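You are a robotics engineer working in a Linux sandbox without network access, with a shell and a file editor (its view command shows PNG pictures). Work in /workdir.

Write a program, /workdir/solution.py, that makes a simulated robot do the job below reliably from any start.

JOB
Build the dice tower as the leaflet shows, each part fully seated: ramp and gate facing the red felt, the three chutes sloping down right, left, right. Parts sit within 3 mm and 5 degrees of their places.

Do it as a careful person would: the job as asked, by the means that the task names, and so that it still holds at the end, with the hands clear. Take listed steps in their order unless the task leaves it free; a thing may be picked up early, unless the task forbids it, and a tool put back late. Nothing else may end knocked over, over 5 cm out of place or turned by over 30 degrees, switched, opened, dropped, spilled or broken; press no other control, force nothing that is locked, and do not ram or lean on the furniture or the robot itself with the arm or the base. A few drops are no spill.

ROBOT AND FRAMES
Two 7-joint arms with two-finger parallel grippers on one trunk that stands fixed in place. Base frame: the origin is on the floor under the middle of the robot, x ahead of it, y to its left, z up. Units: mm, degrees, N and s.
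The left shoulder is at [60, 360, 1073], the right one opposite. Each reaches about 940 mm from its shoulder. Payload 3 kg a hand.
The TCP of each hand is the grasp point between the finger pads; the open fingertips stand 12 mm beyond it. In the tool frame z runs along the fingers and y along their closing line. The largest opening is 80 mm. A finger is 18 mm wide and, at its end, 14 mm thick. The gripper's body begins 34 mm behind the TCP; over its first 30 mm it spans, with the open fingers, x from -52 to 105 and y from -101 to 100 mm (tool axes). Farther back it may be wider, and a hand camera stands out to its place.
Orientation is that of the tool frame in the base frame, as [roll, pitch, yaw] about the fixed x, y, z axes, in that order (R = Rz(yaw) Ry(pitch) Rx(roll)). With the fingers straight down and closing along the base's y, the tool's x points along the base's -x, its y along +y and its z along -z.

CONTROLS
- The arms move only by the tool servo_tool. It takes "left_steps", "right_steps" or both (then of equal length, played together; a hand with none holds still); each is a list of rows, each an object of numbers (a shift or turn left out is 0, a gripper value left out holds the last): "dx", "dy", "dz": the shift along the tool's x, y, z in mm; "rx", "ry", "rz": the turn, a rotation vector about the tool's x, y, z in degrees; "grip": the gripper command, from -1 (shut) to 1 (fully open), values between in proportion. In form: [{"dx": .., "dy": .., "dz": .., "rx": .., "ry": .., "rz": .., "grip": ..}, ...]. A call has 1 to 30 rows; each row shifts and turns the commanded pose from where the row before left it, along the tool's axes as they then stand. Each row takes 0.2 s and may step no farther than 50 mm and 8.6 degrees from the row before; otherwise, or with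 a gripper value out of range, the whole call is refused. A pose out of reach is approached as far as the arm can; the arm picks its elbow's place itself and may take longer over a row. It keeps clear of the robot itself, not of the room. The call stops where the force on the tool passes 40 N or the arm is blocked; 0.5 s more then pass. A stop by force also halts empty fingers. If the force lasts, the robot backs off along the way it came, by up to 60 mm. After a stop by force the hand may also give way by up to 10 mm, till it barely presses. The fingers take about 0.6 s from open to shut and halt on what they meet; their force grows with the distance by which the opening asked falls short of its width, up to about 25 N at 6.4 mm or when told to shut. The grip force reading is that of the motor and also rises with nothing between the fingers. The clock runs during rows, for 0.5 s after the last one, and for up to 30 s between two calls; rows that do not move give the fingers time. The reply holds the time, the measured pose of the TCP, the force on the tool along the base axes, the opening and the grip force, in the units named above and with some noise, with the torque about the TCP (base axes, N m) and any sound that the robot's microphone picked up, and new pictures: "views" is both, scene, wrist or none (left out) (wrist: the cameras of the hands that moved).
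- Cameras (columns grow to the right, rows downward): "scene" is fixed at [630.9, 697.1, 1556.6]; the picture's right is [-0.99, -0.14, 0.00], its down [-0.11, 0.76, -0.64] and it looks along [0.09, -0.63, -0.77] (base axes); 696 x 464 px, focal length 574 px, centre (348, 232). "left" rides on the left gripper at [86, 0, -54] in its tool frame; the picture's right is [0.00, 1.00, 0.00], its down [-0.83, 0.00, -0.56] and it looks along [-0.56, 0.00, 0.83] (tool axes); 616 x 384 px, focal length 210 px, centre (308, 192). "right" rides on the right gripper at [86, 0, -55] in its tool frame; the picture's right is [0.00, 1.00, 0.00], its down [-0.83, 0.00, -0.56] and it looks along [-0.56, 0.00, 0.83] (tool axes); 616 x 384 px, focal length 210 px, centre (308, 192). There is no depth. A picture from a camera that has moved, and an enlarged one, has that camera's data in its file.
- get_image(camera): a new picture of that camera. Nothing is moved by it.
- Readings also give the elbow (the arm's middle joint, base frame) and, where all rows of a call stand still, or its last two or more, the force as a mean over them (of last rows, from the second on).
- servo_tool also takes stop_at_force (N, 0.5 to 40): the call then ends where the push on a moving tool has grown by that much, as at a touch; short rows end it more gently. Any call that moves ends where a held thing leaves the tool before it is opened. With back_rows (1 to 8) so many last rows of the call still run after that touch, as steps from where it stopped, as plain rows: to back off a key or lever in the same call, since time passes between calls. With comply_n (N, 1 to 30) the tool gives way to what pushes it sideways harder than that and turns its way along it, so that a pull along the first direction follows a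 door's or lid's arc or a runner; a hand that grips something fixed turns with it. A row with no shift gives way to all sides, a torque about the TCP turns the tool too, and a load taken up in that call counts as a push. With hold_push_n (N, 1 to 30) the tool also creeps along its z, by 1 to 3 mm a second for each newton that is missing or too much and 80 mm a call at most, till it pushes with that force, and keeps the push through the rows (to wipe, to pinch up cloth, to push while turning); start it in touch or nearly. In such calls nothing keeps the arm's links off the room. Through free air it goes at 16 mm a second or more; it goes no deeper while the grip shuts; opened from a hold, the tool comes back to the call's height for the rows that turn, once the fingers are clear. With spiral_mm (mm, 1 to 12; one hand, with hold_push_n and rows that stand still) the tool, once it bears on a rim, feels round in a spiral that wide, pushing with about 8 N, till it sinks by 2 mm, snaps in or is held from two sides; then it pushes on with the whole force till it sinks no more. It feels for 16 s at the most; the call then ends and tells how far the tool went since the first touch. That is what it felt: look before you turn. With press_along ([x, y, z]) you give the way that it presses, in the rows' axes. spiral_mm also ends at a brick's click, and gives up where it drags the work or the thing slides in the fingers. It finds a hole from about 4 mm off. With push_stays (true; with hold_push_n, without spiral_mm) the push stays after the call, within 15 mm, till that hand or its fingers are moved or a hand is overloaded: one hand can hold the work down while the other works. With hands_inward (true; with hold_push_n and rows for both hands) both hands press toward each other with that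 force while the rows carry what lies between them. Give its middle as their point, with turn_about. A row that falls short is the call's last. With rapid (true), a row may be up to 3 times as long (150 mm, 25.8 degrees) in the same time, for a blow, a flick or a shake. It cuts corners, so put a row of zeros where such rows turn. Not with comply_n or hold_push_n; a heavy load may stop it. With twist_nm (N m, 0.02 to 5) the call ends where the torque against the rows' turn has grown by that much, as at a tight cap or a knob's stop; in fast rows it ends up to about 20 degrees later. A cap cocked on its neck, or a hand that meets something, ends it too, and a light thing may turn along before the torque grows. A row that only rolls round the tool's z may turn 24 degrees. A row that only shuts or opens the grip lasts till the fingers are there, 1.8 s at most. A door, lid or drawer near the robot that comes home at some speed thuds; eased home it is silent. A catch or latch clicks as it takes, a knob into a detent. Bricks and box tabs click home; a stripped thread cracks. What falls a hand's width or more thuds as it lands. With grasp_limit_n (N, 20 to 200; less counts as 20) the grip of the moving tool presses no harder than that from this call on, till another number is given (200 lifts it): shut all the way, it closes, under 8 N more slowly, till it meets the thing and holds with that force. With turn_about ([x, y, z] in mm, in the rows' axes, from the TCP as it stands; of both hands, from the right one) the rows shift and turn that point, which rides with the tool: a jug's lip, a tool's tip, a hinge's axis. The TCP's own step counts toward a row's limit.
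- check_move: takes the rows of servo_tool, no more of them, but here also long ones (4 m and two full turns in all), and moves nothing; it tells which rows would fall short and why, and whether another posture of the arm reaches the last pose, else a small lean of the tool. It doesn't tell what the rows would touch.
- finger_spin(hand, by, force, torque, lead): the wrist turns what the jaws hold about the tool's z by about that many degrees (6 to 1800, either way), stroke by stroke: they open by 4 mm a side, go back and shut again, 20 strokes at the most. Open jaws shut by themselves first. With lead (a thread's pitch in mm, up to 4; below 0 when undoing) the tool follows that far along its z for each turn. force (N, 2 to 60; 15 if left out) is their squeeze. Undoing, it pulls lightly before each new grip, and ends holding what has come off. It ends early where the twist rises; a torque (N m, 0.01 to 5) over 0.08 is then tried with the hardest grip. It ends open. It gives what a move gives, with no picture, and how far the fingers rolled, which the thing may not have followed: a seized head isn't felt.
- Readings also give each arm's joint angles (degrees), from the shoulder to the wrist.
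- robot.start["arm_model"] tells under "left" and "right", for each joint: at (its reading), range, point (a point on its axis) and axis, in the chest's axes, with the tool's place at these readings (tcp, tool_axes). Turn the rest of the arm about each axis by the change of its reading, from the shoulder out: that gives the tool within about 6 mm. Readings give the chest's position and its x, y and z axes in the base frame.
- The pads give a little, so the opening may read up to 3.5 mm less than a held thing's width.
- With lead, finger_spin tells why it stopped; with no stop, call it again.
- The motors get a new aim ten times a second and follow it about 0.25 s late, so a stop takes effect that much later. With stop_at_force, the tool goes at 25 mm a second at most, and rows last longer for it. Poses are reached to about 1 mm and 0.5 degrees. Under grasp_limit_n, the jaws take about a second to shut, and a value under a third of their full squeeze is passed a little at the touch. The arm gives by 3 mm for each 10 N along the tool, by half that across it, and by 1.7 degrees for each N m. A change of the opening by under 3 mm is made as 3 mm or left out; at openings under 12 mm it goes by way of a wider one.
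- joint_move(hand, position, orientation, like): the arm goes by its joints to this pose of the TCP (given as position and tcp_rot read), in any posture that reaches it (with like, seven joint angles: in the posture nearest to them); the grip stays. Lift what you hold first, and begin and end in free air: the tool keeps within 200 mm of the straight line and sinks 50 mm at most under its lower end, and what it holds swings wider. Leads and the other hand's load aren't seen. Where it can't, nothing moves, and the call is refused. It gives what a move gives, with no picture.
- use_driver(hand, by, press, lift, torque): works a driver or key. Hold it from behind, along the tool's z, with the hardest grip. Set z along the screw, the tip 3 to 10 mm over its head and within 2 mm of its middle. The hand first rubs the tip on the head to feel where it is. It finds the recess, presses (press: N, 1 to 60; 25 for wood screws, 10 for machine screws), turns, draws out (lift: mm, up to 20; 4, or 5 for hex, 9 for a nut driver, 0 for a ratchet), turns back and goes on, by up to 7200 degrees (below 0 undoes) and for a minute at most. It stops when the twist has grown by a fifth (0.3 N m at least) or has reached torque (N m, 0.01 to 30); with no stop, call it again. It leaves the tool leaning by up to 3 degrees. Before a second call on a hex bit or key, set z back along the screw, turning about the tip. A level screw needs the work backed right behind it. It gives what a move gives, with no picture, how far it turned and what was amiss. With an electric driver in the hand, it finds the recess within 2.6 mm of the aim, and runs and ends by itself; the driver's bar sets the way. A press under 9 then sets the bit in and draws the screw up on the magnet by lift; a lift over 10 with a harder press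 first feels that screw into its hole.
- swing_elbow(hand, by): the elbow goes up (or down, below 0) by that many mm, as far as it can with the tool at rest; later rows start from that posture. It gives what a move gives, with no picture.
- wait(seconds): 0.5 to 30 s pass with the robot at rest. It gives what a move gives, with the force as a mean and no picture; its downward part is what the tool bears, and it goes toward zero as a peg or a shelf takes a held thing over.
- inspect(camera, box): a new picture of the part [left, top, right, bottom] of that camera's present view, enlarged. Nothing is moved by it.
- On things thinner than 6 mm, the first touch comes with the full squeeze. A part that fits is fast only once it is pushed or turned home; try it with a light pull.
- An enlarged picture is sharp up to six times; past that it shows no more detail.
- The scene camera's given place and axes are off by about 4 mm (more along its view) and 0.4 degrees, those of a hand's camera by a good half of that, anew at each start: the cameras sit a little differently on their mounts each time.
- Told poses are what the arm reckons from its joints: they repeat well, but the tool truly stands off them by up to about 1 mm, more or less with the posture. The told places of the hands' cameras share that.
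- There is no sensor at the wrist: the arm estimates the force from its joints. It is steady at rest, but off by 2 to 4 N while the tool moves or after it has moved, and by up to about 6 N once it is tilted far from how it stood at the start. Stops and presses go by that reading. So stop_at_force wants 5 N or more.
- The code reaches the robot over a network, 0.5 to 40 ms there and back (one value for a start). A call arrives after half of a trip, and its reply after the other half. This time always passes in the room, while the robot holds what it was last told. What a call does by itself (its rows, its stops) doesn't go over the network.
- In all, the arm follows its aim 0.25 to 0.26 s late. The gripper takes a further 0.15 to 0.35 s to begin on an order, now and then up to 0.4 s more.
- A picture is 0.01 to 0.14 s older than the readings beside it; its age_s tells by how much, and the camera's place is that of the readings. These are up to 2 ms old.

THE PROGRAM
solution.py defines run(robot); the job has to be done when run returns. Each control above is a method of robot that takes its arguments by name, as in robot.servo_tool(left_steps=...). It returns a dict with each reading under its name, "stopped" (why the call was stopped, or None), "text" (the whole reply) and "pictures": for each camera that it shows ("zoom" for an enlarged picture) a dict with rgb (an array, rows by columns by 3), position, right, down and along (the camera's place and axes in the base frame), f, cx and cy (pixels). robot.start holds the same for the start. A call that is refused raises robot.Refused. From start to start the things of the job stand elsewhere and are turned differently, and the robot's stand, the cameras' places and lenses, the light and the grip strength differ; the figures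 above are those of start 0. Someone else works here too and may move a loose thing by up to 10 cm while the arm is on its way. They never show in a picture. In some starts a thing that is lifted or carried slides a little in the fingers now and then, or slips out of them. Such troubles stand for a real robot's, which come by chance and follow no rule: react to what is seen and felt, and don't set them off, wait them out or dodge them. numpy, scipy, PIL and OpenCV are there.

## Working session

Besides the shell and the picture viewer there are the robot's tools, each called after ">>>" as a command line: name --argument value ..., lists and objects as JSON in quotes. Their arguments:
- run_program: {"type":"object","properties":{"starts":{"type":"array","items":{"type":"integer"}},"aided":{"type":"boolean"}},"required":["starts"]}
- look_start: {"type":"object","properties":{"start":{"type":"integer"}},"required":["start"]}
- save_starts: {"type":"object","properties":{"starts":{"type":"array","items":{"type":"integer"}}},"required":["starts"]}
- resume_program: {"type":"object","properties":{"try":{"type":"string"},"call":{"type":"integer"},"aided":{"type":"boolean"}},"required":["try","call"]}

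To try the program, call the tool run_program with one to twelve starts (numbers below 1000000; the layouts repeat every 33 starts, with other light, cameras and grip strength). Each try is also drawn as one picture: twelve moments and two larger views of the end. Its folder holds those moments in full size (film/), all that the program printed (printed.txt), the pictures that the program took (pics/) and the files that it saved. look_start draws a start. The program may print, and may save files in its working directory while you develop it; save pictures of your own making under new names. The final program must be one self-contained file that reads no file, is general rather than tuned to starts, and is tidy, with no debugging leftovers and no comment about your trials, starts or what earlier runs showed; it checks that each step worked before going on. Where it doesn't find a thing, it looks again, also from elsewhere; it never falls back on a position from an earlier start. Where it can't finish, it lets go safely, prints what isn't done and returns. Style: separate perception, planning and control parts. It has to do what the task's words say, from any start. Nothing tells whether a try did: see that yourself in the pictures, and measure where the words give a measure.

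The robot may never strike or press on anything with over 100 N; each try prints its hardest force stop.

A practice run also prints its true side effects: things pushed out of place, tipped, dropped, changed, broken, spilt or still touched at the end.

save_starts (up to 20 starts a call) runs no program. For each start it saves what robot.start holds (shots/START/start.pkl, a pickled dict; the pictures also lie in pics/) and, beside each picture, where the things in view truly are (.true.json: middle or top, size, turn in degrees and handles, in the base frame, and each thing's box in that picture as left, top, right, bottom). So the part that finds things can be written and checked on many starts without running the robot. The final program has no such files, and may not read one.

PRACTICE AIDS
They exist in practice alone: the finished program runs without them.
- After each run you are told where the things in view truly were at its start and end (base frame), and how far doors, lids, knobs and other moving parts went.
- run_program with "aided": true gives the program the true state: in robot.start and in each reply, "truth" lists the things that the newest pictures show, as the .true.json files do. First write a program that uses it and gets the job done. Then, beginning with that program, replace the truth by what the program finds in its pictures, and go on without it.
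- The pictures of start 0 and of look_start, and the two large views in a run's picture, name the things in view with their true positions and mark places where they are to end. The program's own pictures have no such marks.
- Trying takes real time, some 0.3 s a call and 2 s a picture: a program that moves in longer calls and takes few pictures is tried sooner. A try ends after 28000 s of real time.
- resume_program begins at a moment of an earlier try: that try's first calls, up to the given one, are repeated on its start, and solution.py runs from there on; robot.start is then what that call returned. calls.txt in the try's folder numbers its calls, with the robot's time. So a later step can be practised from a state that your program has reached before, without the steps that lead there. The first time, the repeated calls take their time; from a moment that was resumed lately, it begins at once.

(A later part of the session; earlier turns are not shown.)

View /workdir/tmp/m.png

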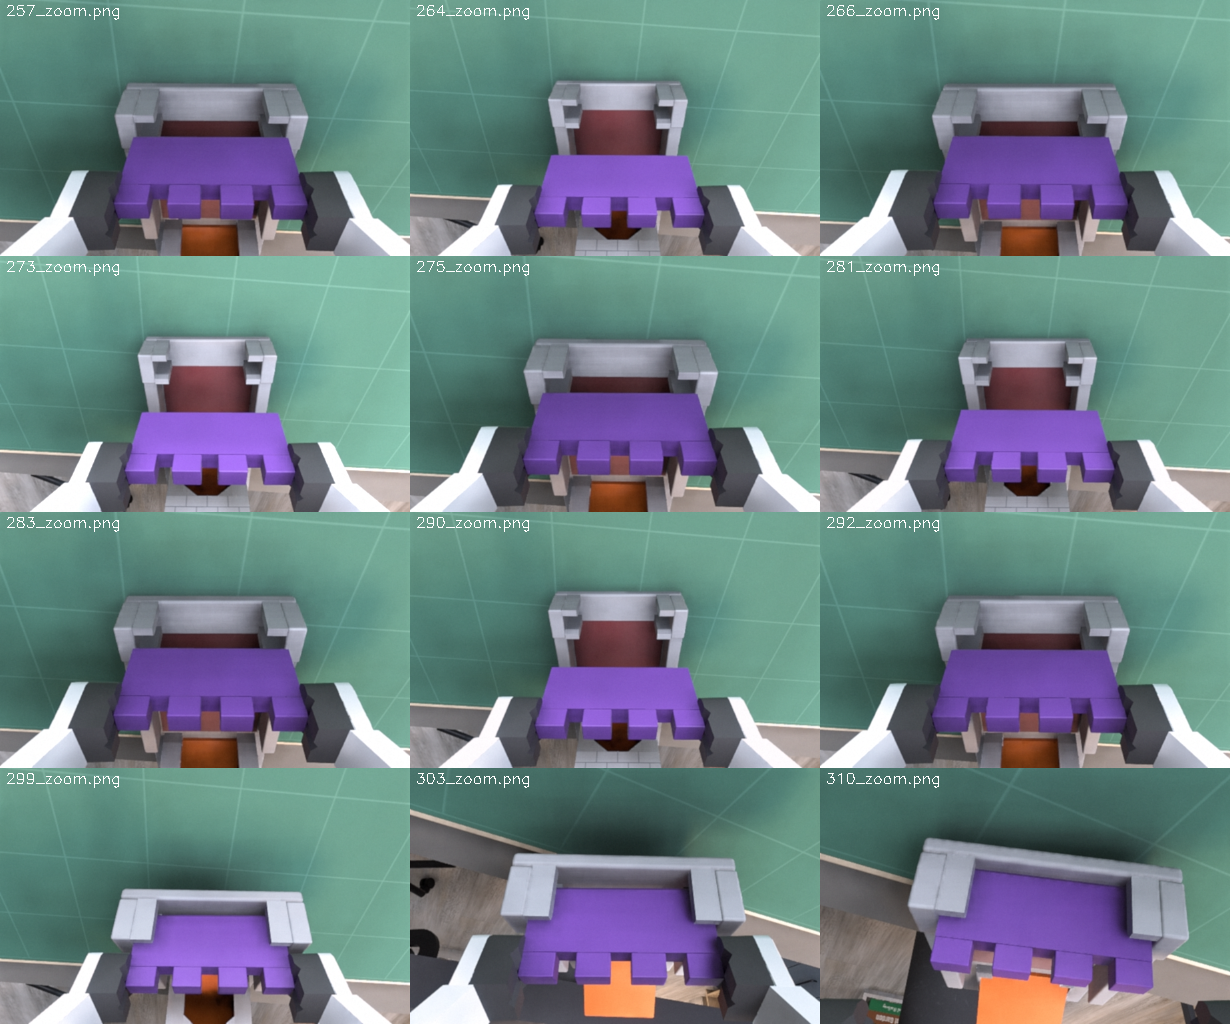

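```bash
cd /workdir; wc -l src/*.py; cat src/h_job.py
```

```text
    94 src/a_geom.py
   384 src/b_kit.py
   288 src/c_see.py
   352 src/d_find.py
   100 src/e_arm.py
   275 src/f_plan.py
   127 src/g_act.py
   360 src/h_job.py
    37 src/z_dev.py
    36 src/z_fault.py
  2053 total
from g_act import *
#--


# ======================================================================================
# Control: the job
# ======================================================================================

# Where each camera looks from: its place relative to the board's middle, the hand's yaw and pitch.
STATIONS = {"left": [((-170, 190, 280), 0, 8), ((-10, 300, 270), -90, 15),
                     ((110, 130, 290), -170, 25), ((-170, 0, 210), 0, -15)],
            "right": [((-170, -170, 280), 0, 8), ((-40, -290, 270), 90, 15), ((60, -150, 290), 175, 25)]}
# Where else it looks from when something hasn't been found.
SEARCH_STATIONS = {"left": [((-260, 330, 260), -30, 8), ((60, 340, 260), -140, 20), ((-130, 110, 270), -120, 20)],
                   "right": [((-130, -60, 270), 130, 20), ((20, -340, 260), 130, 20), ((-260, -310, 260), 30, 8)]}
HOVER = SAG + 14
# Where a part is aimed, relative to its place, at each attempt to seat it.
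ATTEMPTS = [(0, 0), (0, 0), (0, 0.6), (0, -0.6), (0.6, 0), (-0.6, 0),
            (0.6, 0.6), (-0.6, -0.6), (-0.6, 0.6), (0.6, -0.6)]
MOST_SURVEYS, MOST_MISSES, MOST_PLANS = 25, 5, 90


class Job:
    def __init__(self, robot):
        self.robot = robot
        self.arms = {hand: Arm(robot, hand) for hand in HANDS}
        self.world = World(None)
        self.planner = Planner(robot.start, self.world)
        self.busy = None
        self.calibrated, self.misses, self.plans = False, 0, 0

    # ---- the whole job -----------------------------------------------------------------

    def build(self):
        """Builds the tower; returns whether a last look round has found it complete."""
        for _ in range(MOST_SURVEYS):
            try:
                self.survey()
                if len(self.world.built) == len(LEAFLET_STEPS):
                    return True
                while len(self.world.built) < len(LEAFLET_STEPS) and self.plans < MOST_PLANS:
                    self.next_move()
            except (Trouble, self.robot.Refused) as trouble:
                print("Looking again:", trouble)
                log("TROUBLE", trouble)
                self.let_go()
            if self.misses >= MOST_MISSES or self.plans >= MOST_PLANS:
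                break
        return False

    def next_move(self):
        self.plans += 1
        choice = self.planner.next_transfer()
        if choice is None:
            self.misses += 1
            self.planner.barred.clear()
            raise Trouble("no " + LEAFLET_STEPS[len(self.world.built)].label + " in sight and in reach")
        body, transfer = choice
        arm = self.use(transfer.hand)
        arm.raise_elbow()
        log(LEAFLET_STEPS[len(self.world.built)].label.upper(), body.shape.name, body, transfer.hand, "final" if transfer.final else "aside", transfer.grasp[:3, 3], "lean", round(lean_of(transfer.source @ transfer.grasp @ FINGERS_DOWN)), round(lean_of(transfer.target @ transfer.grasp @ FINGERS_DOWN)), "yaw", round(swing_and_spin(transfer.source @ transfer.grasp)[1]), round(swing_and_spin(transfer.target @ transfer.grasp)[1]))
        if self.in_reach(arm, body, transfer) and self.pick(arm, body, transfer):
            if transfer.final:
                self.seat(arm, LEAFLET_STEPS[len(self.world.built)], transfer.target)
            else:
                self.set_down(arm, transfer.target)
            self.world.adopt_seated()
            self.misses = 0

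    def in_reach(self, arm, body, transfer):
        """Asks the arm whether it can make the transfer; if not, the planner is told which end fails."""
        relief, way, here = travel_relief(self.world, body), [], arm.tool
        load = apply(inverse(transfer.grasp), body.shape.feet)
        for where, carrying in ((transfer.source, load[:0]), (transfer.target, load)):
            tool = where @ transfer.grasp
            above = shift(z=HOVER + 15) @ tool
            ways = [way + [joined(legs), tool]
                    for legs in ways_over(relief, arm.reach, here, above, transfer.width, carrying)]
            way, here = next(filter(arm.can_follow, ways), None), tool
            if way is None:
                self.planner.barred.append((arm.hand, tool))
                return False
        return True

    # ---- getting about -----------------------------------------------------------------

    def try_travel(self, arm, goal, relief=None):
        """Moves the hand over everything to the goal. Returns whether the arm got there."""
        relief = relief or travel_relief(self.world, arm.held)
        for _ in range(3):
            ways = ways_over(relief, arm.reach, arm.tool, goal, arm.opening, arm.load)
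            way = next((legs for legs in ways if arm.can_follow([joined(legs)])), None)
            if way is None:
                arm.raise_elbow()
            elif not arm.follow(way, 25 if arm.held else 35):
                raise Trouble("the arm was stopped on its way")
            if np.all(np.less(gap(arm.tool, goal), (4, 3))):
                return True
        return False

    def travel(self, arm, goal):
        if not self.try_travel(arm, goal):
            self.planner.barred.append((arm.hand, goal))
            raise Trouble("the arm can't get there")

    def park(self, arm):
        """Brings the hand back beside the trunk, with the arm in an easy posture."""
        rest = tool_pose(arm.reach.shoulder + [370, 80 * arm.reach.side, 10])
        if gap(arm.tool, rest)[0] < 20:
            return
        arm.raise_elbow()
        if not self.try_travel(arm, rest):
            arm.follow([shift(z=max(rest[2, 3] + 40 - arm.tool[2, 3], 0)) @ arm.tool], 20)
        if np.abs(arm.joints[[0, 2]]).max() > 30 or gap(arm.tool, rest)[0] > 20:
            arm.unwind(rest)

    def use(self, hand):
        """Gets the other arm out of this one's way."""
        if self.busy != hand:
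            self.park(self.arms[HANDS[1 - HANDS.index(hand)]])
            self.busy = hand
        return self.arms[hand]

    def let_go(self):
        """Sets down what a hand still holds: at a free spot if it can get to one, else where it is."""
        arm = self.arms.get(self.busy)
        for tries_left in (3, 2, 1, 0):
            try:
                if arm and arm.held and tries_left:
                    arm.follow([shift(z=25) @ arm.tool], 5)
                    self.set_down(arm, self.planner.resting_place(arm.held, arm.hand, arm.grasp, arm.width))
                elif arm and arm.held:
                    height = arm.held.bottom - self.world.board.top
                    arm.follow([shift(z=-height) @ arm.tool], 4, stop_at_force=7)
                    self.release(arm)
            except (Trouble, self.robot.Refused) as trouble:
                print("While setting down:", trouble)
                log("TROUBLE2", trouble)

    def stand_clear(self):
        for arm in self.arms.values():
            try:
                self.park(arm)
            except (Trouble, self.robot.Refused) as trouble:
                print("The %s arm is not parked: %s" % (arm.hand, trouble))

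    # ---- looking -----------------------------------------------------------------------

    def survey(self):
        """Looks from all round and finds the board, the base, what is built and the loose parts."""
        world = self.world
        if world.board is None:
            self.find_the_board()
        pictures, details = self.go_round()
        balance_on_board(pictures, world)
        if not self.calibrated:
            find_board(pictures, world)
            balance_on_board(pictures, world)
        where = find_base(pictures, world)
        if where is None:
            self.misses += 1
            raise Trouble("the base is not in sight")
        if self.calibrated:
            move_together(world.tower[::-1], where)
        else:
            world.base = base = Body(BASE, where)
            self.calibrated = True
            cameras = [arm.camera for arm in self.arms.values()]
            fit([base], pictures + details, (), doubt(8, (0.3, 0.3, 8)), (5, 3, 1.5, 0.6, 0.6), cameras)
            find_board(pictures, world)
            world.board.pose[2, 3] = base.pose[2, 3] - 0.5
            world.leaflet = find_leaflet(pictures, world.board)
            log("calibrated", base, world.board, world.leaflet, *[arm.camera.mount[:3, 3] for arm in self.arms.values()])
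        self.take_stock(pictures)

    def find_the_board(self):
        """Looks for the board from where the hands are; after a miss, from higher up and farther ahead."""
        if self.misses:
            for arm in self.arms.values():
                arm.follow([tool_pose(arm.tool[:3, 3] + [15, 0, 30], pitch=-8 * self.misses)], 20)
        pictures = [arm.look() for arm in self.arms.values()]
        pictures.append(Picture(self.robot.get_image(camera="scene")["pictures"]["scene"], Camera()))
        for picture in pictures:
            balance_on_room(picture)
        self.world.board = find_board_roughly(pictures)
        if self.world.board is None:
            self.misses += 1
            raise Trouble("the work board is not in sight")

    def go_round(self):
        """Pictures from all stations and, till the cameras are calibrated, enlarged ones of the base."""
        world, pictures, details = self.world, [], []
        relief = survey_relief(world)
        aside = 25 * min(self.misses, 2) * turn("z", 130 * self.misses)[:3, 0] + 10 * min(self.misses, 3) * UP
        for hand in sorted(HANDS, key=lambda hand: hand != self.busy):
            arm = self.use(hand)
            self.try_travel(arm, clear_of(relief, arm.reach, arm.tool, arm.opening), relief)
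            arm.open(FULL_OPENING)
            for lens, yaw, pitch in STATIONS[hand] + SEARCH_STATIONS[hand] * (self.misses > 0):
                tool = arm.reach.viewpoint(world.board.middle + lens + aside, yaw, pitch)
                tool = clear_of(relief, arm.reach, tool, arm.opening)
                if not self.try_travel(arm, tool, relief):
                    self.park(arm)
                    self.try_travel(arm, tool, relief)
                pictures.append(arm.look())
                felt = None if self.calibrated else find_felt(pictures, world.board)
                if felt is not None:
                    details.append(arm.look(felt[:3, 3], 90))
        return pictures, details

    def take_stock(self, pictures):
        world = self.world
        coming = [Body(step.shape, world.place(step)) for step in LEAFLET_STEPS[len(world.built):][:1]]
        missing = [is_missing(body, pictures, world.tower + coming) for body in world.built]
        del world.built[(missing + [True]).index(True):]
        steps = LEAFLET_STEPS[len(world.built):]
        hints = [Body(step.shape, shift(z=rise) @ world.place(step))
                 for step in steps[:1] + steps[-1:] for rise in (0, step.entry / 2, step.entry)]
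        wanted = [step.shape for step in steps]
        world.loose = find_loose_parts(wanted, pictures, world, 120 + 40 * self.misses, hints) if wanted else []
        world.adopt_seated()
        log("stock", len(world.built), len(world.loose), world.base)

    def look_at_part(self, arm, body, picture=None):
        """Corrects a part's pose from close by. Returns whether it lies the way round that was believed."""
        picture, believed = picture or arm.look(body.middle, body.shape.radius + 6), body.pose
        score = fit([body], [picture], self.world.kit, doubt(2.2, 2.7), (3.5, 1.2, 0.45))
        log("  part", score, twist_between(believed, body.pose) * [1, 1, 1, 57.3, 57.3, 57.3])
        if score < 0.44:
            body.pose = believed
            raise Trouble("the %s is not where it should be" % body.shape.name)
        take_likeliest(body, [picture], self.world.kit)
        return gap(believed, body.pose)[1] < 45

    def look_at_seated(self, arm, body):
        """Measures a part just let go of; where it isn't plain which way it faces, from other sides too."""
        picture = arm.look(body.middle, 55)
        find_tower_again(self.world, picture)
        self.look_at_part(arm, body, picture)
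        for yaw in yaw_of(self.world.base.pose) + np.array([90, -90, 0, 180]):
            if not is_plain(body):
                tool = arm.reach.viewpoint(body.middle + apply(turn("z", yaw), (-100, 0, 150)), yaw, 0)
                if self.try_travel(arm, clear_of(travel_relief(self.world), arm.reach, tool, arm.opening)):
                    self.look_at_part(arm, body)

    def check_surroundings(self, arm):
        picture = arm.look()
        for body in besides(self.world.kit, arm.held):
            if is_missing(body, [picture], self.world.kit):
                raise Trouble("the %s has been moved" % body.shape.name)

    def look_at_hand(self, arm, picture=None):
        """Measures how the held part sits in the fingers. Returns whether it could be made out."""
        picture = picture or arm.look(arm.held.middle - SAG / 2 * UP, arm.held.shape.radius + 12)
        seen = find_in_hand(arm.held, picture, self.world.tower)
        arm.grasp = inverse(arm.held.pose) @ arm.tool
        return seen

    def look_at_joint(self, arm, step, radius):
        """Measures the held part and the place for it in one picture."""
        picture = arm.look((arm.held.middle + self.world.place(step)[:3, 3]) / 2, radius)
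        if not (self.look_at_hand(arm, picture) and find_tower_again(self.world, picture)):
            self.planner.barred.append((arm.hand, arm.tool))
            raise Trouble("the %s or the place for it doesn't show as expected" % step.label)

    # ---- handling ----------------------------------------------------------------------

    def pick(self, arm, body, transfer):
        """Takes the part and lifts it a little. Returns False if a close look calls for another plan."""
        world = self.world
        body.pose = transfer.source
        relief = Relief(world.board, world.things(body), body)
        tool = body.pose @ transfer.grasp
        above = body.top - tool[2, 3] + 34
        opening = roomy_opening(relief, tool, transfer.width)
        self.travel(arm, drawn_out(tool, above))
        arm.open(opening)
        self.check_surroundings(arm)
        if not self.look_at_part(arm, body):
            return False
        tool = body.pose @ transfer.grasp
        room = grip_room(relief, tool[None], np.array([transfer.width]), FINGER_SLACK)[0]
        tool = shift(z=np.clip(-room, 0, 5)) @ tool
        arm.follow([drawn_out(tool, above - 8), tool], 5, stop_at_force=9)
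        if gap(arm.tool, tool)[0] < 5.5 and arm.close_on(body, transfer.width):
            arm.follow([shift(z=HOVER) @ arm.tool], 6)
            if not self.look_at_hand(arm):
                raise Trouble("the held %s can't be made out" % body.shape.name)
            return True
        arm.open(opening)
        arm.follow([drawn_out(arm.tool, above)], 6)
        self.planner.barred.append((arm.hand, tool))
        raise Trouble("the fingers didn't get hold of the %s" % body.shape.name)

    def seat(self, arm, step, target):
        """Lowers the held part into its place in the tower, and lets go once it is down."""
        world, body = self.world, arm.held
        twin = inverse(world.place(step)) @ target

        def tool_at(height):
            return world.aim(step) @ shift(*aside, height) @ twin @ arm.grasp

        for aside in ATTEMPTS:
            for _ in range(4):
                self.travel(arm, tool_at(step.entry + HOVER))
                self.look_at_joint(arm, step, 66)
                if not self.has_room(arm, world.aim(step) @ twin):
                    raise Trouble("the %s has shifted too far in the fingers" % body.shape.name)
                if np.all(np.less(gap(arm.tool, tool_at(step.entry + HOVER)), (8, 6))):
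                    break
            arm.follow([tool_at(step.entry + 12), tool_at(step.entry + 4)], 4, stop_at_force=9)
            self.look_at_joint(arm, step, 52)
            if np.any(np.greater(gap(arm.tool, tool_at(step.entry + 4)), (3, 3))):
                arm.follow([shift(z=HOVER) @ arm.tool], 5)
                continue
            arm.follow([tool_at(step.entry + 1.2), tool_at(-0.8)], 1.6, stop_at_force=8)
            if 1.5 <= world.offset(body, step)[2, 3] < LIP_HEIGHT - 1:  # it has entered, but rubs
                log("  rubs", world.offset(body, step)[:3, 3])
                arm.follow([tool_at(-0.8)], 0.8, stop_at_force=16)
            log("  seat", aside, world.offset(body, step)[:3, 3], yaw_of(world.offset(body, step)), lean_of(world.offset(body, step)))
            if world.offset(body, step)[2, 3] < 1.5:
                self.release(arm)
                self.look_at_seated(arm, body)
                log("  placed", 1.0, world.offset(body, step)[:3, 3], yaw_of(world.offset(body, step)), lean_of(world.offset(body, step)))
                return
            arm.follow([shift(z=step.entry + HOVER - world.offset(body, step)[2, 3]) @ arm.tool], 4)
        raise Trouble("the %s doesn't go in" % step.label)

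    def has_room(self, arm, target):
        """Whether the hand has room at the target with the part as it now sits in the fingers."""
        relief = Relief(self.world.board, self.world.things(arm.held), Body(arm.held.shape, target))
        tool = (target @ arm.grasp)[None]
        return grip_room(relief, tool, np.array([arm.width]), 3)[0] > -4 and arm.reach.posture(tool).strain[0] < 1.15

    def set_down(self, arm, target):
        """Sets the held part down on the board and lets go."""
        body = arm.held
        self.travel(arm, shift(z=HOVER) @ target @ arm.grasp)
        self.look_at_hand(arm)
        if not self.has_room(arm, target):
            target = self.planner.resting_place(body, arm.hand, arm.grasp, arm.width)
            self.travel(arm, shift(z=HOVER) @ target @ arm.grasp)
        if arm.follow([shift(z=12) @ target @ arm.grasp, shift(z=4) @ target @ arm.grasp], 4, stop_at_force=9):
            arm.follow([shift(z=-1.5) @ target @ arm.grasp], 1.6, stop_at_force=7)
        self.release(arm)
        self.look_at_part(arm, body)

    def release(self, arm):
        body, relief = arm.held, Relief(self.world.board, self.world.things(arm.held), arm.held)
        arm.open(roomy_opening(relief, arm.tool, arm.width))
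        arm.follow([drawn_out(arm.tool, body.top - arm.tool[2, 3] + 32)], 6)


def run(robot):
    job = Job(robot)
    done = job.build()
    if job.world.board is not None:
        job.stand_clear()
    if not done:
        print("Not done:", ", ".join(step.label for step in LEAFLET_STEPS[len(job.world.built):]) or "the last check")
```

```bash
cd /workdir; cat src/g_act.py; cat src/b_kit.py
```

```text
from f_plan import *
#--


# ======================================================================================
# Control: one arm
# ======================================================================================

class Trouble(Exception):
    """Something is not as the robot believed: it has to look round again."""


class Arm:
    """An arm with its gripper and camera, and the part that it holds."""

    MOST_ROWS = 30

    def __init__(self, robot, hand):
        self.robot, self.hand, self.reading = robot, hand, robot.start
        self.reach, self.camera = Reach(robot.start, hand), Camera()
        self.view = Picture(robot.start["pictures"][hand], self.camera, self.tool, self.opening)
        self.held, self.grasp, self.width = None, None, 0.0

    @property
    def tool(self):
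        rotation = Rotation.from_euler("xyz", self.reading[self.hand + "_tcp_rot"], degrees=True)
        return pose(rotation.as_matrix(), self.reading[self.hand + "_position"])

    @property
    def opening(self):
        return float(self.reading[self.hand + "_grip_width"])

    @property
    def joints(self):
        return np.array(self.reading[self.hand + "_joint angles"])

    @property
    def load(self):
        """Points of the held part, in the tool frame."""
        return apply(inverse(self.grasp), self.held.shape.feet) if self.held else np.zeros((0, 3))

    def _rows(self, legs, step, step_turn, pause):
        """Rows along the legs of a way, with so many rows of rest after each."""
        rows, here = [], self.tool
        for leg in legs:
            for target in evenly(joined([here, leg]), step, step_turn):
                change, here = inverse(here) @ target, target
                values = np.r_[change[:3, 3], Rotation.from_matrix(change[:3, :3]).as_rotvec(degrees=True)]
                rows.append(dict(zip(("dx", "dy", "dz", "rx", "ry", "rz"), values.tolist())))
            rows += [{"dx": 0.0}] * pause
        return rows

    def _play(self, rows, **options):
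        self.reading = self.robot.servo_tool(**{self.hand + "_steps": rows}, **options)
        if self.held:
            self.held.pose = self.tool @ inverse(self.grasp)

    def can_follow(self, legs):
        """Whether the arm says that it can follow the legs. Nothing moves."""
        for step in (40, 70, 120, 250):
            rows = self._rows(legs, step, step / 4, 0)
            if len(rows) <= self.MOST_ROWS:
                break
        try:
            reply = self.robot.check_move(**{self.hand + "_steps": rows})
        except self.robot.Refused:
            return False
        if "every row is in reach" not in reply["text"]: log("  check_move", len(rows), reply["text"][:260])  # DEV
        return "every row is in reach" in reply["text"]

    def follow(self, legs, step, **options):
        """Moves along the legs, so many mm a row. Returns whether nothing stopped it."""
        rows = self._rows(legs, step, 7.5, 1) + [{"dx": 0.0}]
        for part in np.array_split(rows, -(-len(rows) // self.MOST_ROWS)):
            self._play(list(part), **options)
            if self.reading["stopped"]:
                break
        log("   move", self.hand[0], len(rows), twist_between(np.reshape(legs[-1], (-1, 4, 4))[-1], self.tool) * [1, 1, 1, 57.3, 57.3, 57.3], (self.reading["stopped"] or "")[:90], np.array(self.reading[self.hand + "_force"]), self.opening, np.round(self.reading[self.hand + "_joint angles"]).astype(int))
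        if self.held and self.reading["stopped"]:
            self.reading = self.robot.wait(seconds=1)
        if self.held and self.opening < self.width / 2:
            self.held = None
            raise Trouble("a part slipped out of the fingers")
        return not self.reading["stopped"]

    def raise_elbow(self):
        """The elbow wanders as the arm works; the planning counts on it being up."""
        if abs(self.joints[2]) > 25:
            before = self.joints  # DEV
            self.reading = self.robot.swing_elbow(hand=self.hand, by=300)
            log("   elbow", before.round(), self.joints.round(), self.reading["stopped"] or "")

    def unwind(self, tool):
        """Goes by the joints to that pose, in the kind of posture that the arm started in."""
        before = self.joints  # DEV
        orientation = Rotation.from_matrix(tool[:3, :3]).as_euler("xyz", degrees=True)
        self.reading = self.robot.joint_move(hand=self.hand, position=tool[:3, 3].tolist(),
                                             orientation=orientation.tolist(),
                                             like=self.robot.start[self.hand + "_joint angles"])
        log("   unwind", before.round(), self.joints.round(), self.reading["stopped"] or "")

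    def open(self, opening):
        self.held = None
        if abs(opening - self.opening) > 1.5:
            self._play([{"grip": float(np.clip(2 * opening / FULL_OPENING - 1, -1, 1))}])

    def close_on(self, body, width):
        """Shuts the fingers; returns whether they stand as wide as the part should be."""
        self._play([{"grip": -1.0}])
        log("   shut", self.opening, self.reading[self.hand + "_grasp_force"], self.reading["stopped"] or "")
        if -min(7.5, width / 2) < self.opening - width < 2.5:
            self.held, self.grasp, self.width = body, inverse(body.pose) @ self.tool, width
        return self.held is body

    def look(self, point=None, radius=None):
        """A picture of the whole view, or an enlarged one of a ball round the point."""
        if point is None:
            reply, name = self.robot.get_image(camera=self.hand), self.hand
        else:
            view = self.view
            local = apply(inverse(self.tool @ LENS), point)
            slant = np.linalg.norm(local) / max(local[2], 30) ** 2
            half = view.size / 2 * np.clip(2 * radius * view.focal * slant / view.size[1], 1 / 6, 1)
            middle = np.clip(local[:2] / max(local[2], 30) * view.focal + view.centre, half, view.size - half)
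            reply = self.robot.inspect(camera=self.hand, box=np.r_[middle - half, middle + half].astype(int).tolist())
            name = "zoom"
        return Picture(reply["pictures"][name], self.camera, self.tool, self.opening)
from a_geom import *
#--


# ======================================================================================
# The kit: every thing is a union of convex blocks. Its origin is the middle of its
# underside; seen from the felt, x points right and y away.
# ======================================================================================

def box(x, y, z):
    return np.array(list(itertools.product(x, y, z)), float)


def bar(section, x):
    """A (y, z) section drawn out along x."""
    return np.array([(end, y, z) for end in x for y, z in section], float)


def mirrored(block):
    return [block, block * [-1, 1, 1]]


def around(block, quarters=range(4)):
    return [apply(turn("z", 90 * quarter), block) for quarter in quarters]


class Blocks:
    """Convex blocks that points and rays can be tested against."""

    def __init__(self, blocks):
        self.blocks = blocks
        self.faces = [np.unique(ConvexHull(block).equations.round(5) + 0.0, axis=0) for block in blocks]
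        most = max(len(faces) for faces in self.faces)
        self.planes = np.array([np.resize(faces, (most, 4)) for faces in self.faces], np.float32)
        corners = np.vstack(blocks)
        self.corners = corners[ConvexHull(corners).vertices]
        self.middle = (corners.min(0) + corners.max(0)) / 2
        self.size = np.ptp(corners, axis=0)
        self.radius = np.linalg.norm(corners - self.middle, axis=1).max()

    def outside(self, points):
        """Roughly how far points lie outside; below zero inside."""
        return (np.tensordot(points, self.planes[..., :3], (-1, -1)) + self.planes[..., 3]).max(-1).min(-1)

    def cast(self, origin, rays):
        """Distance, surface normal and block number where each ray first hits."""
        slope = np.tensordot(self.planes[..., :3], rays.astype(np.float32), (-1, -1))
        slope[np.abs(slope) < 1e-7] = 1e-7
        reach = -(self.planes[..., :3] @ origin + self.planes[..., 3]).astype(np.float32)[..., None] / slope
        entries = np.where(slope < 0, reach, -np.inf)
        entry = entries.max(1)
        entry[(entry >= np.where(slope > 0, reach, np.inf).min(1)) | (entry <= 0)] = np.inf
        block, ray = entry.argmin(0), np.arange(len(rays))
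        return entry[block, ray], self.planes[block, entries[block, :, ray].argmax(1), :3], block


class Shape(Blocks):
    """A thing's blocks, with points along its edges, inside it (core) and just round it (halo).

    colour: one name, or one for each block. folds: how many turns about z leave it the same.
    pinches: (closing axis, middle of the pads, width, cost) of the ways in which it may be held.
    """

    def __init__(self, name, colour, blocks, folds=1, pinches=(), spacing=2.5):
        super().__init__(blocks)
        self.name, self.folds, self.pinches = name, folds, pinches
        self.paint = [colour] * len(blocks) if isinstance(colour, str) else colour
        self.colour = self.paint[0]
        self.edges, self.tangents = self._edge_points(spacing)
        self.twins = [turn("z", 360 / folds * k) for k in range(folds)]
        self.hull = Blocks([self.corners])
        cloud = self.middle + np.random.default_rng(0).uniform(-1, 1, (6000, 3)) * (self.size / 2 + 8)
        rim = self.edges[self.hull.outside(self.edges) > -0.1]
        self.feet = np.vstack([self.corners, rim[::len(rim) // 80 + 1]])
        self.core = cloud[self.outside(cloud) < -1][:200]
        self.halo = cloud[np.abs(self.hull.outside(cloud) - 5) < 3][:200]

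    def _edge_points(self, spacing):
        points, tangents = [], []
        for block, faces in zip(self.blocks, self.faces):
            on_face = np.abs(block @ faces[:, :3].T + faces[:, 3]) < 0.01
            for i, j in itertools.combinations(range(len(block)), 2):
                length = np.linalg.norm(block[j] - block[i])
                if (on_face[i] & on_face[j]).sum() >= 2 and length > 3:
                    count = max(int(length / spacing), 1)
                    points += [block[i] + (block[j] - block[i]) * (k + 0.5) / count for k in range(count)]
                    tangents += [(block[j] - block[i]) / length] * count
        points, tangents = np.array(points), np.array(tangents)
        across = unit(np.cross(tangents, [0.31, 0.57, 0.76]))
        angles = np.linspace(0, 2 * np.pi, 48, endpoint=False)
        filled = np.mean([self.outside(points + 0.1 * (np.cos(a) * across + np.sin(a) * np.cross(tangents, across)))
                          < 1e-3 for a in angles], axis=0)
        crease = np.flatnonzero((np.abs(filled - 0.5) > 0.05) & (filled < 0.95))
        crease = crease[np.unique(points[crease].round(1), axis=0, return_index=True)[1]]
        return points[crease], tangents[crease]

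    def rests(self, tipping=5):
        """Its poses on a level top, middle over the origin, that bear a tilt of so many degrees."""
        poses, weight = {}, self.core.mean(0)
        for *normal, offset in self.hull.faces[0]:
            lying = pose(Rotation.align_vectors([-UP], [normal])[0].as_matrix())
            lying = shift(*-apply(lying, self.middle)[:2], -offset) @ lying
            corners, centre = apply(lying, self.corners), apply(lying, weight)
            sides = ConvexHull(corners[corners[:, 2] < 0.05, :2]).equations
            if -(sides @ [*centre[:2], 1]).max() > centre[2] * np.tan(np.radians(tipping)):
                poses[max(tuple((twin[:3, :3] @ normal).round(1)) for twin in self.twins)] = lying
        return list(poses.values())


OUTER, BORE, SOCKET, SOCKET_DEPTH, LIP_HEIGHT = 28.0, 23.0, 26.4, 6.3, 6.0
FLOOR, TOWER_Y, SLOT_Y, SLOT_TOP = 4.2, 47.4, -72.95, 21.5
BOARD_SIZE = (550.0, 320.0, 9.0)
LOW_RING_PINCHES = {13: 0, 16: 0.7, 7: 1.5, 21: 5, -2: 8, 26: 10}


def lip(z):
    """One side of the chamfered lip that the next ring slips over."""
    section = [(BORE, 0), (25.3, 0), (25.3, LIP_HEIGHT - 1.9), (24.05, LIP_HEIGHT), (BORE, LIP_HEIGHT)]
    return np.array([(side * y, y, z + rise) for side in (-1, 1) for y, rise in section])


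def walls(height, quarters=range(4)):
    return (around(box((-OUTER, OUTER), (BORE, OUTER), (SOCKET_DEPTH, height)), quarters)
            + around(box((-OUTER, OUTER), (SOCKET, OUTER), (0, SOCKET_DEPTH)), quarters))


def ring_pinches(costs):
    """Pinches across a ring at these heights, each with its cost."""
    return [(axis, np.r_[np.roll([0, aside], axis), z], 2 * OUTER, cost + abs(aside) / 8)
            for axis in (0, 1) for z, cost in costs.items() for aside in (0, -12, 12)]


def make_base():
    blocks = [box((-36.9, 36.9), (-82.4, 82.4), (0.2, FLOOR - 0.2))]
    blocks += mirrored(box((29.6, 36.9), (-63.4, 14.05), (2, 18.95)))
    blocks += mirrored(box((29.6, 36.9), (-82.4, -63.4), (2, 20.9)))
    for side in (-1, 1):
        jamb = [(4.35, 2), (9.45, 2), (9.45, SLOT_TOP), (5.95, SLOT_TOP), (4.35, SLOT_TOP - 2.1)]
        blocks += mirrored(bar([(SLOT_Y + side * y, z) for y, z in jamb], (22, 29.6)))
    stub = lip(FLOOR) * [1, -1, 1]
    stub[:5, 0] = 16.9
    for block in around(lip(FLOOR), (0, 1, 3)) + mirrored(stub):
        block[block[:, 2] == FLOOR, 2] -= 0.2
        blocks.append(block + [0, TOWER_Y, 0])
    felt = box((-29, 29), (-64.4, 17.3), (FLOOR - 0.2, FLOOR + 0.3))
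    return Shape("base", ["grey"] * len(blocks) + ["red"], blocks + [felt], spacing=3)


def make_gatehouse():
    front = (-OUTER, -BORE)
    blocks = walls(51, (0, 1, 3)) + around(lip(51)) + [box((-17, 17), front, (36, 51))]
    blocks += mirrored(box((17, OUTER), front, (SOCKET_DEPTH, 51)))
    blocks += mirrored(box((17, OUTER), (-OUTER, -SOCKET), (0, SOCKET_DEPTH)))
    blocks += mirrored(np.array([(x, y, z) for y in front for x, z in ((17, 28), (17, 36), (7, 36))]))
    pinches = [pinch for pinch in ring_pinches({42: 0, 33: 0.7, 14: 2.5}) if pinch[0] == 0 or pinch[1][2] > 40]
    return Shape("gatehouse", "grey", blocks, 1, pinches)


def make_chute():
    slope = bar([(BORE, 23.1), (-1.1, 8.9), (-1.1, 7.5), (BORE, 7.5)], (-BORE, BORE))
    return Shape("chute", "orange", walls(18) + around(lip(18)) + around(slope, [1]), 1, ring_pinches(LOW_RING_PINCHES))


def make_crown():
    blocks = walls(18)
    for span in ((-OUTER, -16.1), (-5.9, 5.9), (16.1, OUTER)):
        blocks += around(box(span, (BORE, OUTER), (18, 26)))
    return Shape("crown", "purple", blocks, 4, ring_pinches(LOW_RING_PINCHES))


def make_fence():
    blocks = [np.vstack([box((-29, 29), (-4, 4), (1.2, 21.9)), box((-27.8, 27.8), (-2.8, 2.8), [0])])]
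    for span in ((3.05, 13), (19.1, 29)):
        blocks += mirrored(box(span, (-4, 4), (21.9, 28.8)))
    pinches = [(0, (0, y, z), 58.0, max(z - 27, 0) / 3 + abs(y) / 4)
               for z in (16, 23, 28, 30) for y in (0, -7, 7, -8.5, 8.5)]
    return Shape("fence", "purple", blocks, 2, pinches + [(1, (x, 0, 16), 8.0, 1) for x in (0, -15, 15)], spacing=2)


def make_ramp():
    wedge = bar([(-22.5, 0), (22.5, 0), (22.5, 32), (15, 32), (-22.5, 1.9)], (-22.5, 22.5))
    pinches = [(0, (0, y, z), 45.0, 0.7 * rank)
               for rank, (y, z) in enumerate(((10, 17.5), (12, 20), (8, 12), (12, 13), (0, 9), (15, 26)))]
    pinches += [(2, (x, y, 16), 32.0, 2) for x in (-12, 0, 12) for y in (10, 14)]
    return Shape("ramp", "orange", [wedge], 1, pinches, spacing=1.5)


def make_board():
    half_x, half_y, thickness = BOARD_SIZE[0] / 2, BOARD_SIZE[1] / 2, BOARD_SIZE[2]
    mat = box((6.2 - half_x, half_x - 6.2), (6.2 - half_y, half_y - 6.2), (-0.3, 0))
    return Shape("board", "green", [mat], 2, spacing=thickness)


BASE, BOARD, RAMP, GATEHOUSE = make_base(), make_board(), make_ramp(), make_gatehouse()
CHUTE, CROWN, FENCE = make_chute(), make_crown(), make_fence()
STOREY = Shape("storey", "grey", walls(30) + around(lip(30)), 4, ring_pinches({18: 0, 11: 1.5, 27: 3, 4: 4}))
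FELT = Blocks(BASE.blocks[-1:])


class Step:
    """One step of the leaflet: a part and its place on the base.

    entry: how deep it slides in. back: how far it is aimed behind its place.
    play: by how many mm and degrees it may be aimed off the part below; None if it goes on the base alone.
    """

    def __init__(self, label, shape, y, z, entry=LIP_HEIGHT, yaw=0, play=0.6, back=0.0):
        self.label, self.shape, self.entry, self.play, self.back = label, shape, entry, play, back
        self.place = shift(0, y, FLOOR + z) @ turn("z", yaw)


LEAFLET_STEPS = [
    Step("ramp", RAMP, TOWER_Y, 0, play=None),
    Step("gatehouse", GATEHOUSE, TOWER_Y, 0, entry=32 - SOCKET_DEPTH, play=0, back=0.5),
    Step("first chute", CHUTE, TOWER_Y, 51),
    Step("first storey", STOREY, TOWER_Y, 69),
    Step("second chute", CHUTE, TOWER_Y, 99, yaw=180),
    Step("second storey", STOREY, TOWER_Y, 117),
    Step("third chute", CHUTE, TOWER_Y, 147),
    Step("crown", CROWN, TOWER_Y, 165),
    Step("fence", FENCE, SLOT_Y, 0, entry=SLOT_TOP - FLOOR, play=None),
]


class Body:
    """A shape at a pose in the robot's base frame."""

    def __init__(self, shape, where):
        self.shape, self.pose = shape, where
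        self.support = 0.0  # summed over all looks, how well this pose and each look-alike were borne out

    @property
    def middle(self):
        return apply(self.pose, self.shape.middle)

    @property
    def top(self):
        return apply(self.pose, self.shape.corners)[:, 2].max()

    @property
    def bottom(self):
        return apply(self.pose, self.shape.corners)[:, 2].min()

    def cast(self, origin, rays):
        distance, normal, block = self.shape.cast(apply(inverse(self.pose), origin), rays @ self.pose[:3, :3])
        return distance, normal @ self.pose[:3, :3].T, block

    def bears(self, other):
        """Whether the other body lies on this one."""
        sunk = apply(inverse(self.pose) @ shift(z=-5) @ other.pose, other.shape.feet)
        return other.middle[2] > self.middle[2] + 3 and self.shape.hull.outside(sunk).min() < -1.5

    def hides(self, origin, points):
        """Which points lie behind this body, seen from the origin."""
        rays = unit(points - origin)
        near = np.linalg.norm(np.cross(rays, self.middle - origin), axis=1) < self.shape.radius
        hidden = np.zeros(len(points), bool)
        if near.any():
            hidden[near] = self.cast(origin, rays[near])[0] < np.linalg.norm(points[near] - origin, axis=1) - 1
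        return hidden


def besides(bodies, *left_out):
    return [body for body in bodies if body is not None and body not in left_out]


# The hand, in the tool frame, as boxes ((x), (y), (z)). A finger's y counts from its pad.
FINGER = [((-9, 9), (0, 15), (-5.5, 10.5)), ((-6, 6), (0, 15), (10.5, 12.5)),
          ((-10, 10), (8, 22), (-14, -5.5)), ((-10.5, 10.5), (11, 26.5), (-34, -14))]
PALM = [((-18, 18), (-103, 103), (-45, -34)), ((-24, 24), (-104, 104), (-70, -45)),
        ((-31, 31), (-104, 104), (-110, -70)), ((-52, -28), (-17, 17), (-81, -42)),
        ((74, 110), (-14, 14), (-82, -46)), ((28, 80), (-8, 8), (-98, -62)),
        ((-48, 48), (-100, 100), (-150, -110))]
PAD_MIDDLE = 3.5
LENS = pose([[0, -0.8266, -0.5628], [1, 0, 0], [0, -0.5628, 0.8266]], (85.7, 0, -54.6))


def hand_boxes(opening):
    """The corners of the fingers' boxes, then of the palm's."""
    finger = [box(*spans) + [0, opening / 2, 0] for spans in FINGER]
    return finger + [block * [1, -1, 1] for block in finger] + [box(*spans) for spans in PALM]


def drawn_out(tools, distance):
    """The tool moved the steepest way in which its fingers can slide off what is between them."""
    drawn = tools.copy()
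    drawn[..., :3, 3] += distance * unit(UP - tools[..., :3, 1] * tools[..., 2:3, 1])
    return drawn


# ======================================================================================
# What is known of the table
# ======================================================================================

class World:
    """The board, the leaflet, the base with the parts built on it, and the loose parts."""

    def __init__(self, board):
        self.board, self.leaflet, self.base = board, None, None
        self.built, self.loose = [], []

    @property
    def tower(self):
        """The base and what is built on it, topmost first."""
        return besides(self.built[::-1] + [self.base])

    @property
    def kit(self):
        return self.tower + self.loose

    @property
    def height(self):
        return max(body.top for body in self.tower)

    def things(self, *without):
        return besides([self.leaflet] + self.kit, *without)

    def place(self, step):
        return self.base.pose @ step.place

    def offset(self, body, step):
        """The body's pose relative to its place in that step."""
        offsets = [inverse(self.place(step)) @ body.pose @ twin for twin in body.shape.twins]
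        return max(offsets, key=np.trace)

    def aim(self, step):
        """Where the next part is to go: as near to its place as the part below allows."""
        if step.play is None:
            return self.place(step)
        below = LEAFLET_STEPS[len(self.built) - 1]
        offset = below.place @ self.offset(self.built[-1], below) @ inverse(below.place)
        astray = np.r_[(apply(offset, step.place[:3, 3]) - step.place[:3, 3])[:2], yaw_of(offset)]
        x, y, yaw = astray - astray.clip(-step.play, step.play)
        return self.base.pose @ shift(x, y + step.back) @ step.place @ turn("z", yaw)

    def adopt_seated(self):
        """Counts as built the loose parts that sit in their places, in the leaflet's order."""
        for step in LEAFLET_STEPS[len(self.built):]:
            for body in self.loose:
                offset = self.offset(body, step)
                if (body.shape is step.shape and np.hypot(*offset[:2, 3]) < 2.7 and abs(offset[2, 3]) < 1.6
                        and gap(offset, np.eye(4))[1] < 4):
                    body.pose = self.place(step) @ shift(*offset[:2, 3]) @ turn("z", yaw_of(offset))
                    self.loose.remove(body)
                    self.built.append(body)
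                    break
            else:
                return

    def beyond(self, points):
        """How far points lie outside the board, seen from above; below zero inside."""
        return (np.abs(apply(inverse(self.board.pose), points)[..., :2]) - np.array(BOARD_SIZE[:2]) / 2).max(-1)


class Relief:
    """The height of the table and of whatever stands on it, millimetre by millimetre."""

    HALF = np.array([500, 600])

    def __init__(self, board, bodies, covered=None):
        """What the body `covered` would cover is left out: the hand that holds it can't touch that."""
        self.low, table = board.pose[:2, 3] - self.HALF, board.pose[2, 3] - BOARD_SIZE[2]
        self.heights = np.full(2 * self.HALF, table, np.float32)
        blocks = [apply(board.pose, box(*[(-size / 2, size / 2) for size in BOARD_SIZE[:2]], [0]))]
        blocks += [apply(body.pose, block) for body in bodies for block in body.shape.blocks]
        for block in sorted(blocks, key=lambda block: block[:, 2].max()):
            self._paint(block, max(block[:, 2].max(), table))
        if covered is not None:
            self._paint(apply(covered.pose, covered.shape.corners), table)
        self._widened = {}

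    def _paint(self, corners, height):
        outline = cv2.convexHull(((corners[:, :2] - self.low)[:, ::-1] * 16).round().astype(np.int32))
        cv2.fillConvexPoly(self.heights, outline, float(height), shift=4)

    def cells(self, points):
        cells = (points[..., :2] - self.low + 0.5).astype(int).clip(0, 2 * self.HALF - 1)
        return cells[..., 0], cells[..., 1]

    def headroom(self, points, margin=(0, 0.0)):
        """For each set of points, how far it could sink and keep a margin (sideways, upward) from everything."""
        if margin not in self._widened:
            self._widened[margin] = cv2.dilate(self.heights, np.ones((2 * margin[0] + 1,) * 2)) + margin[1]
        return (points[..., 2] - self._widened[margin][self.cells(points)]).min(-1)
```

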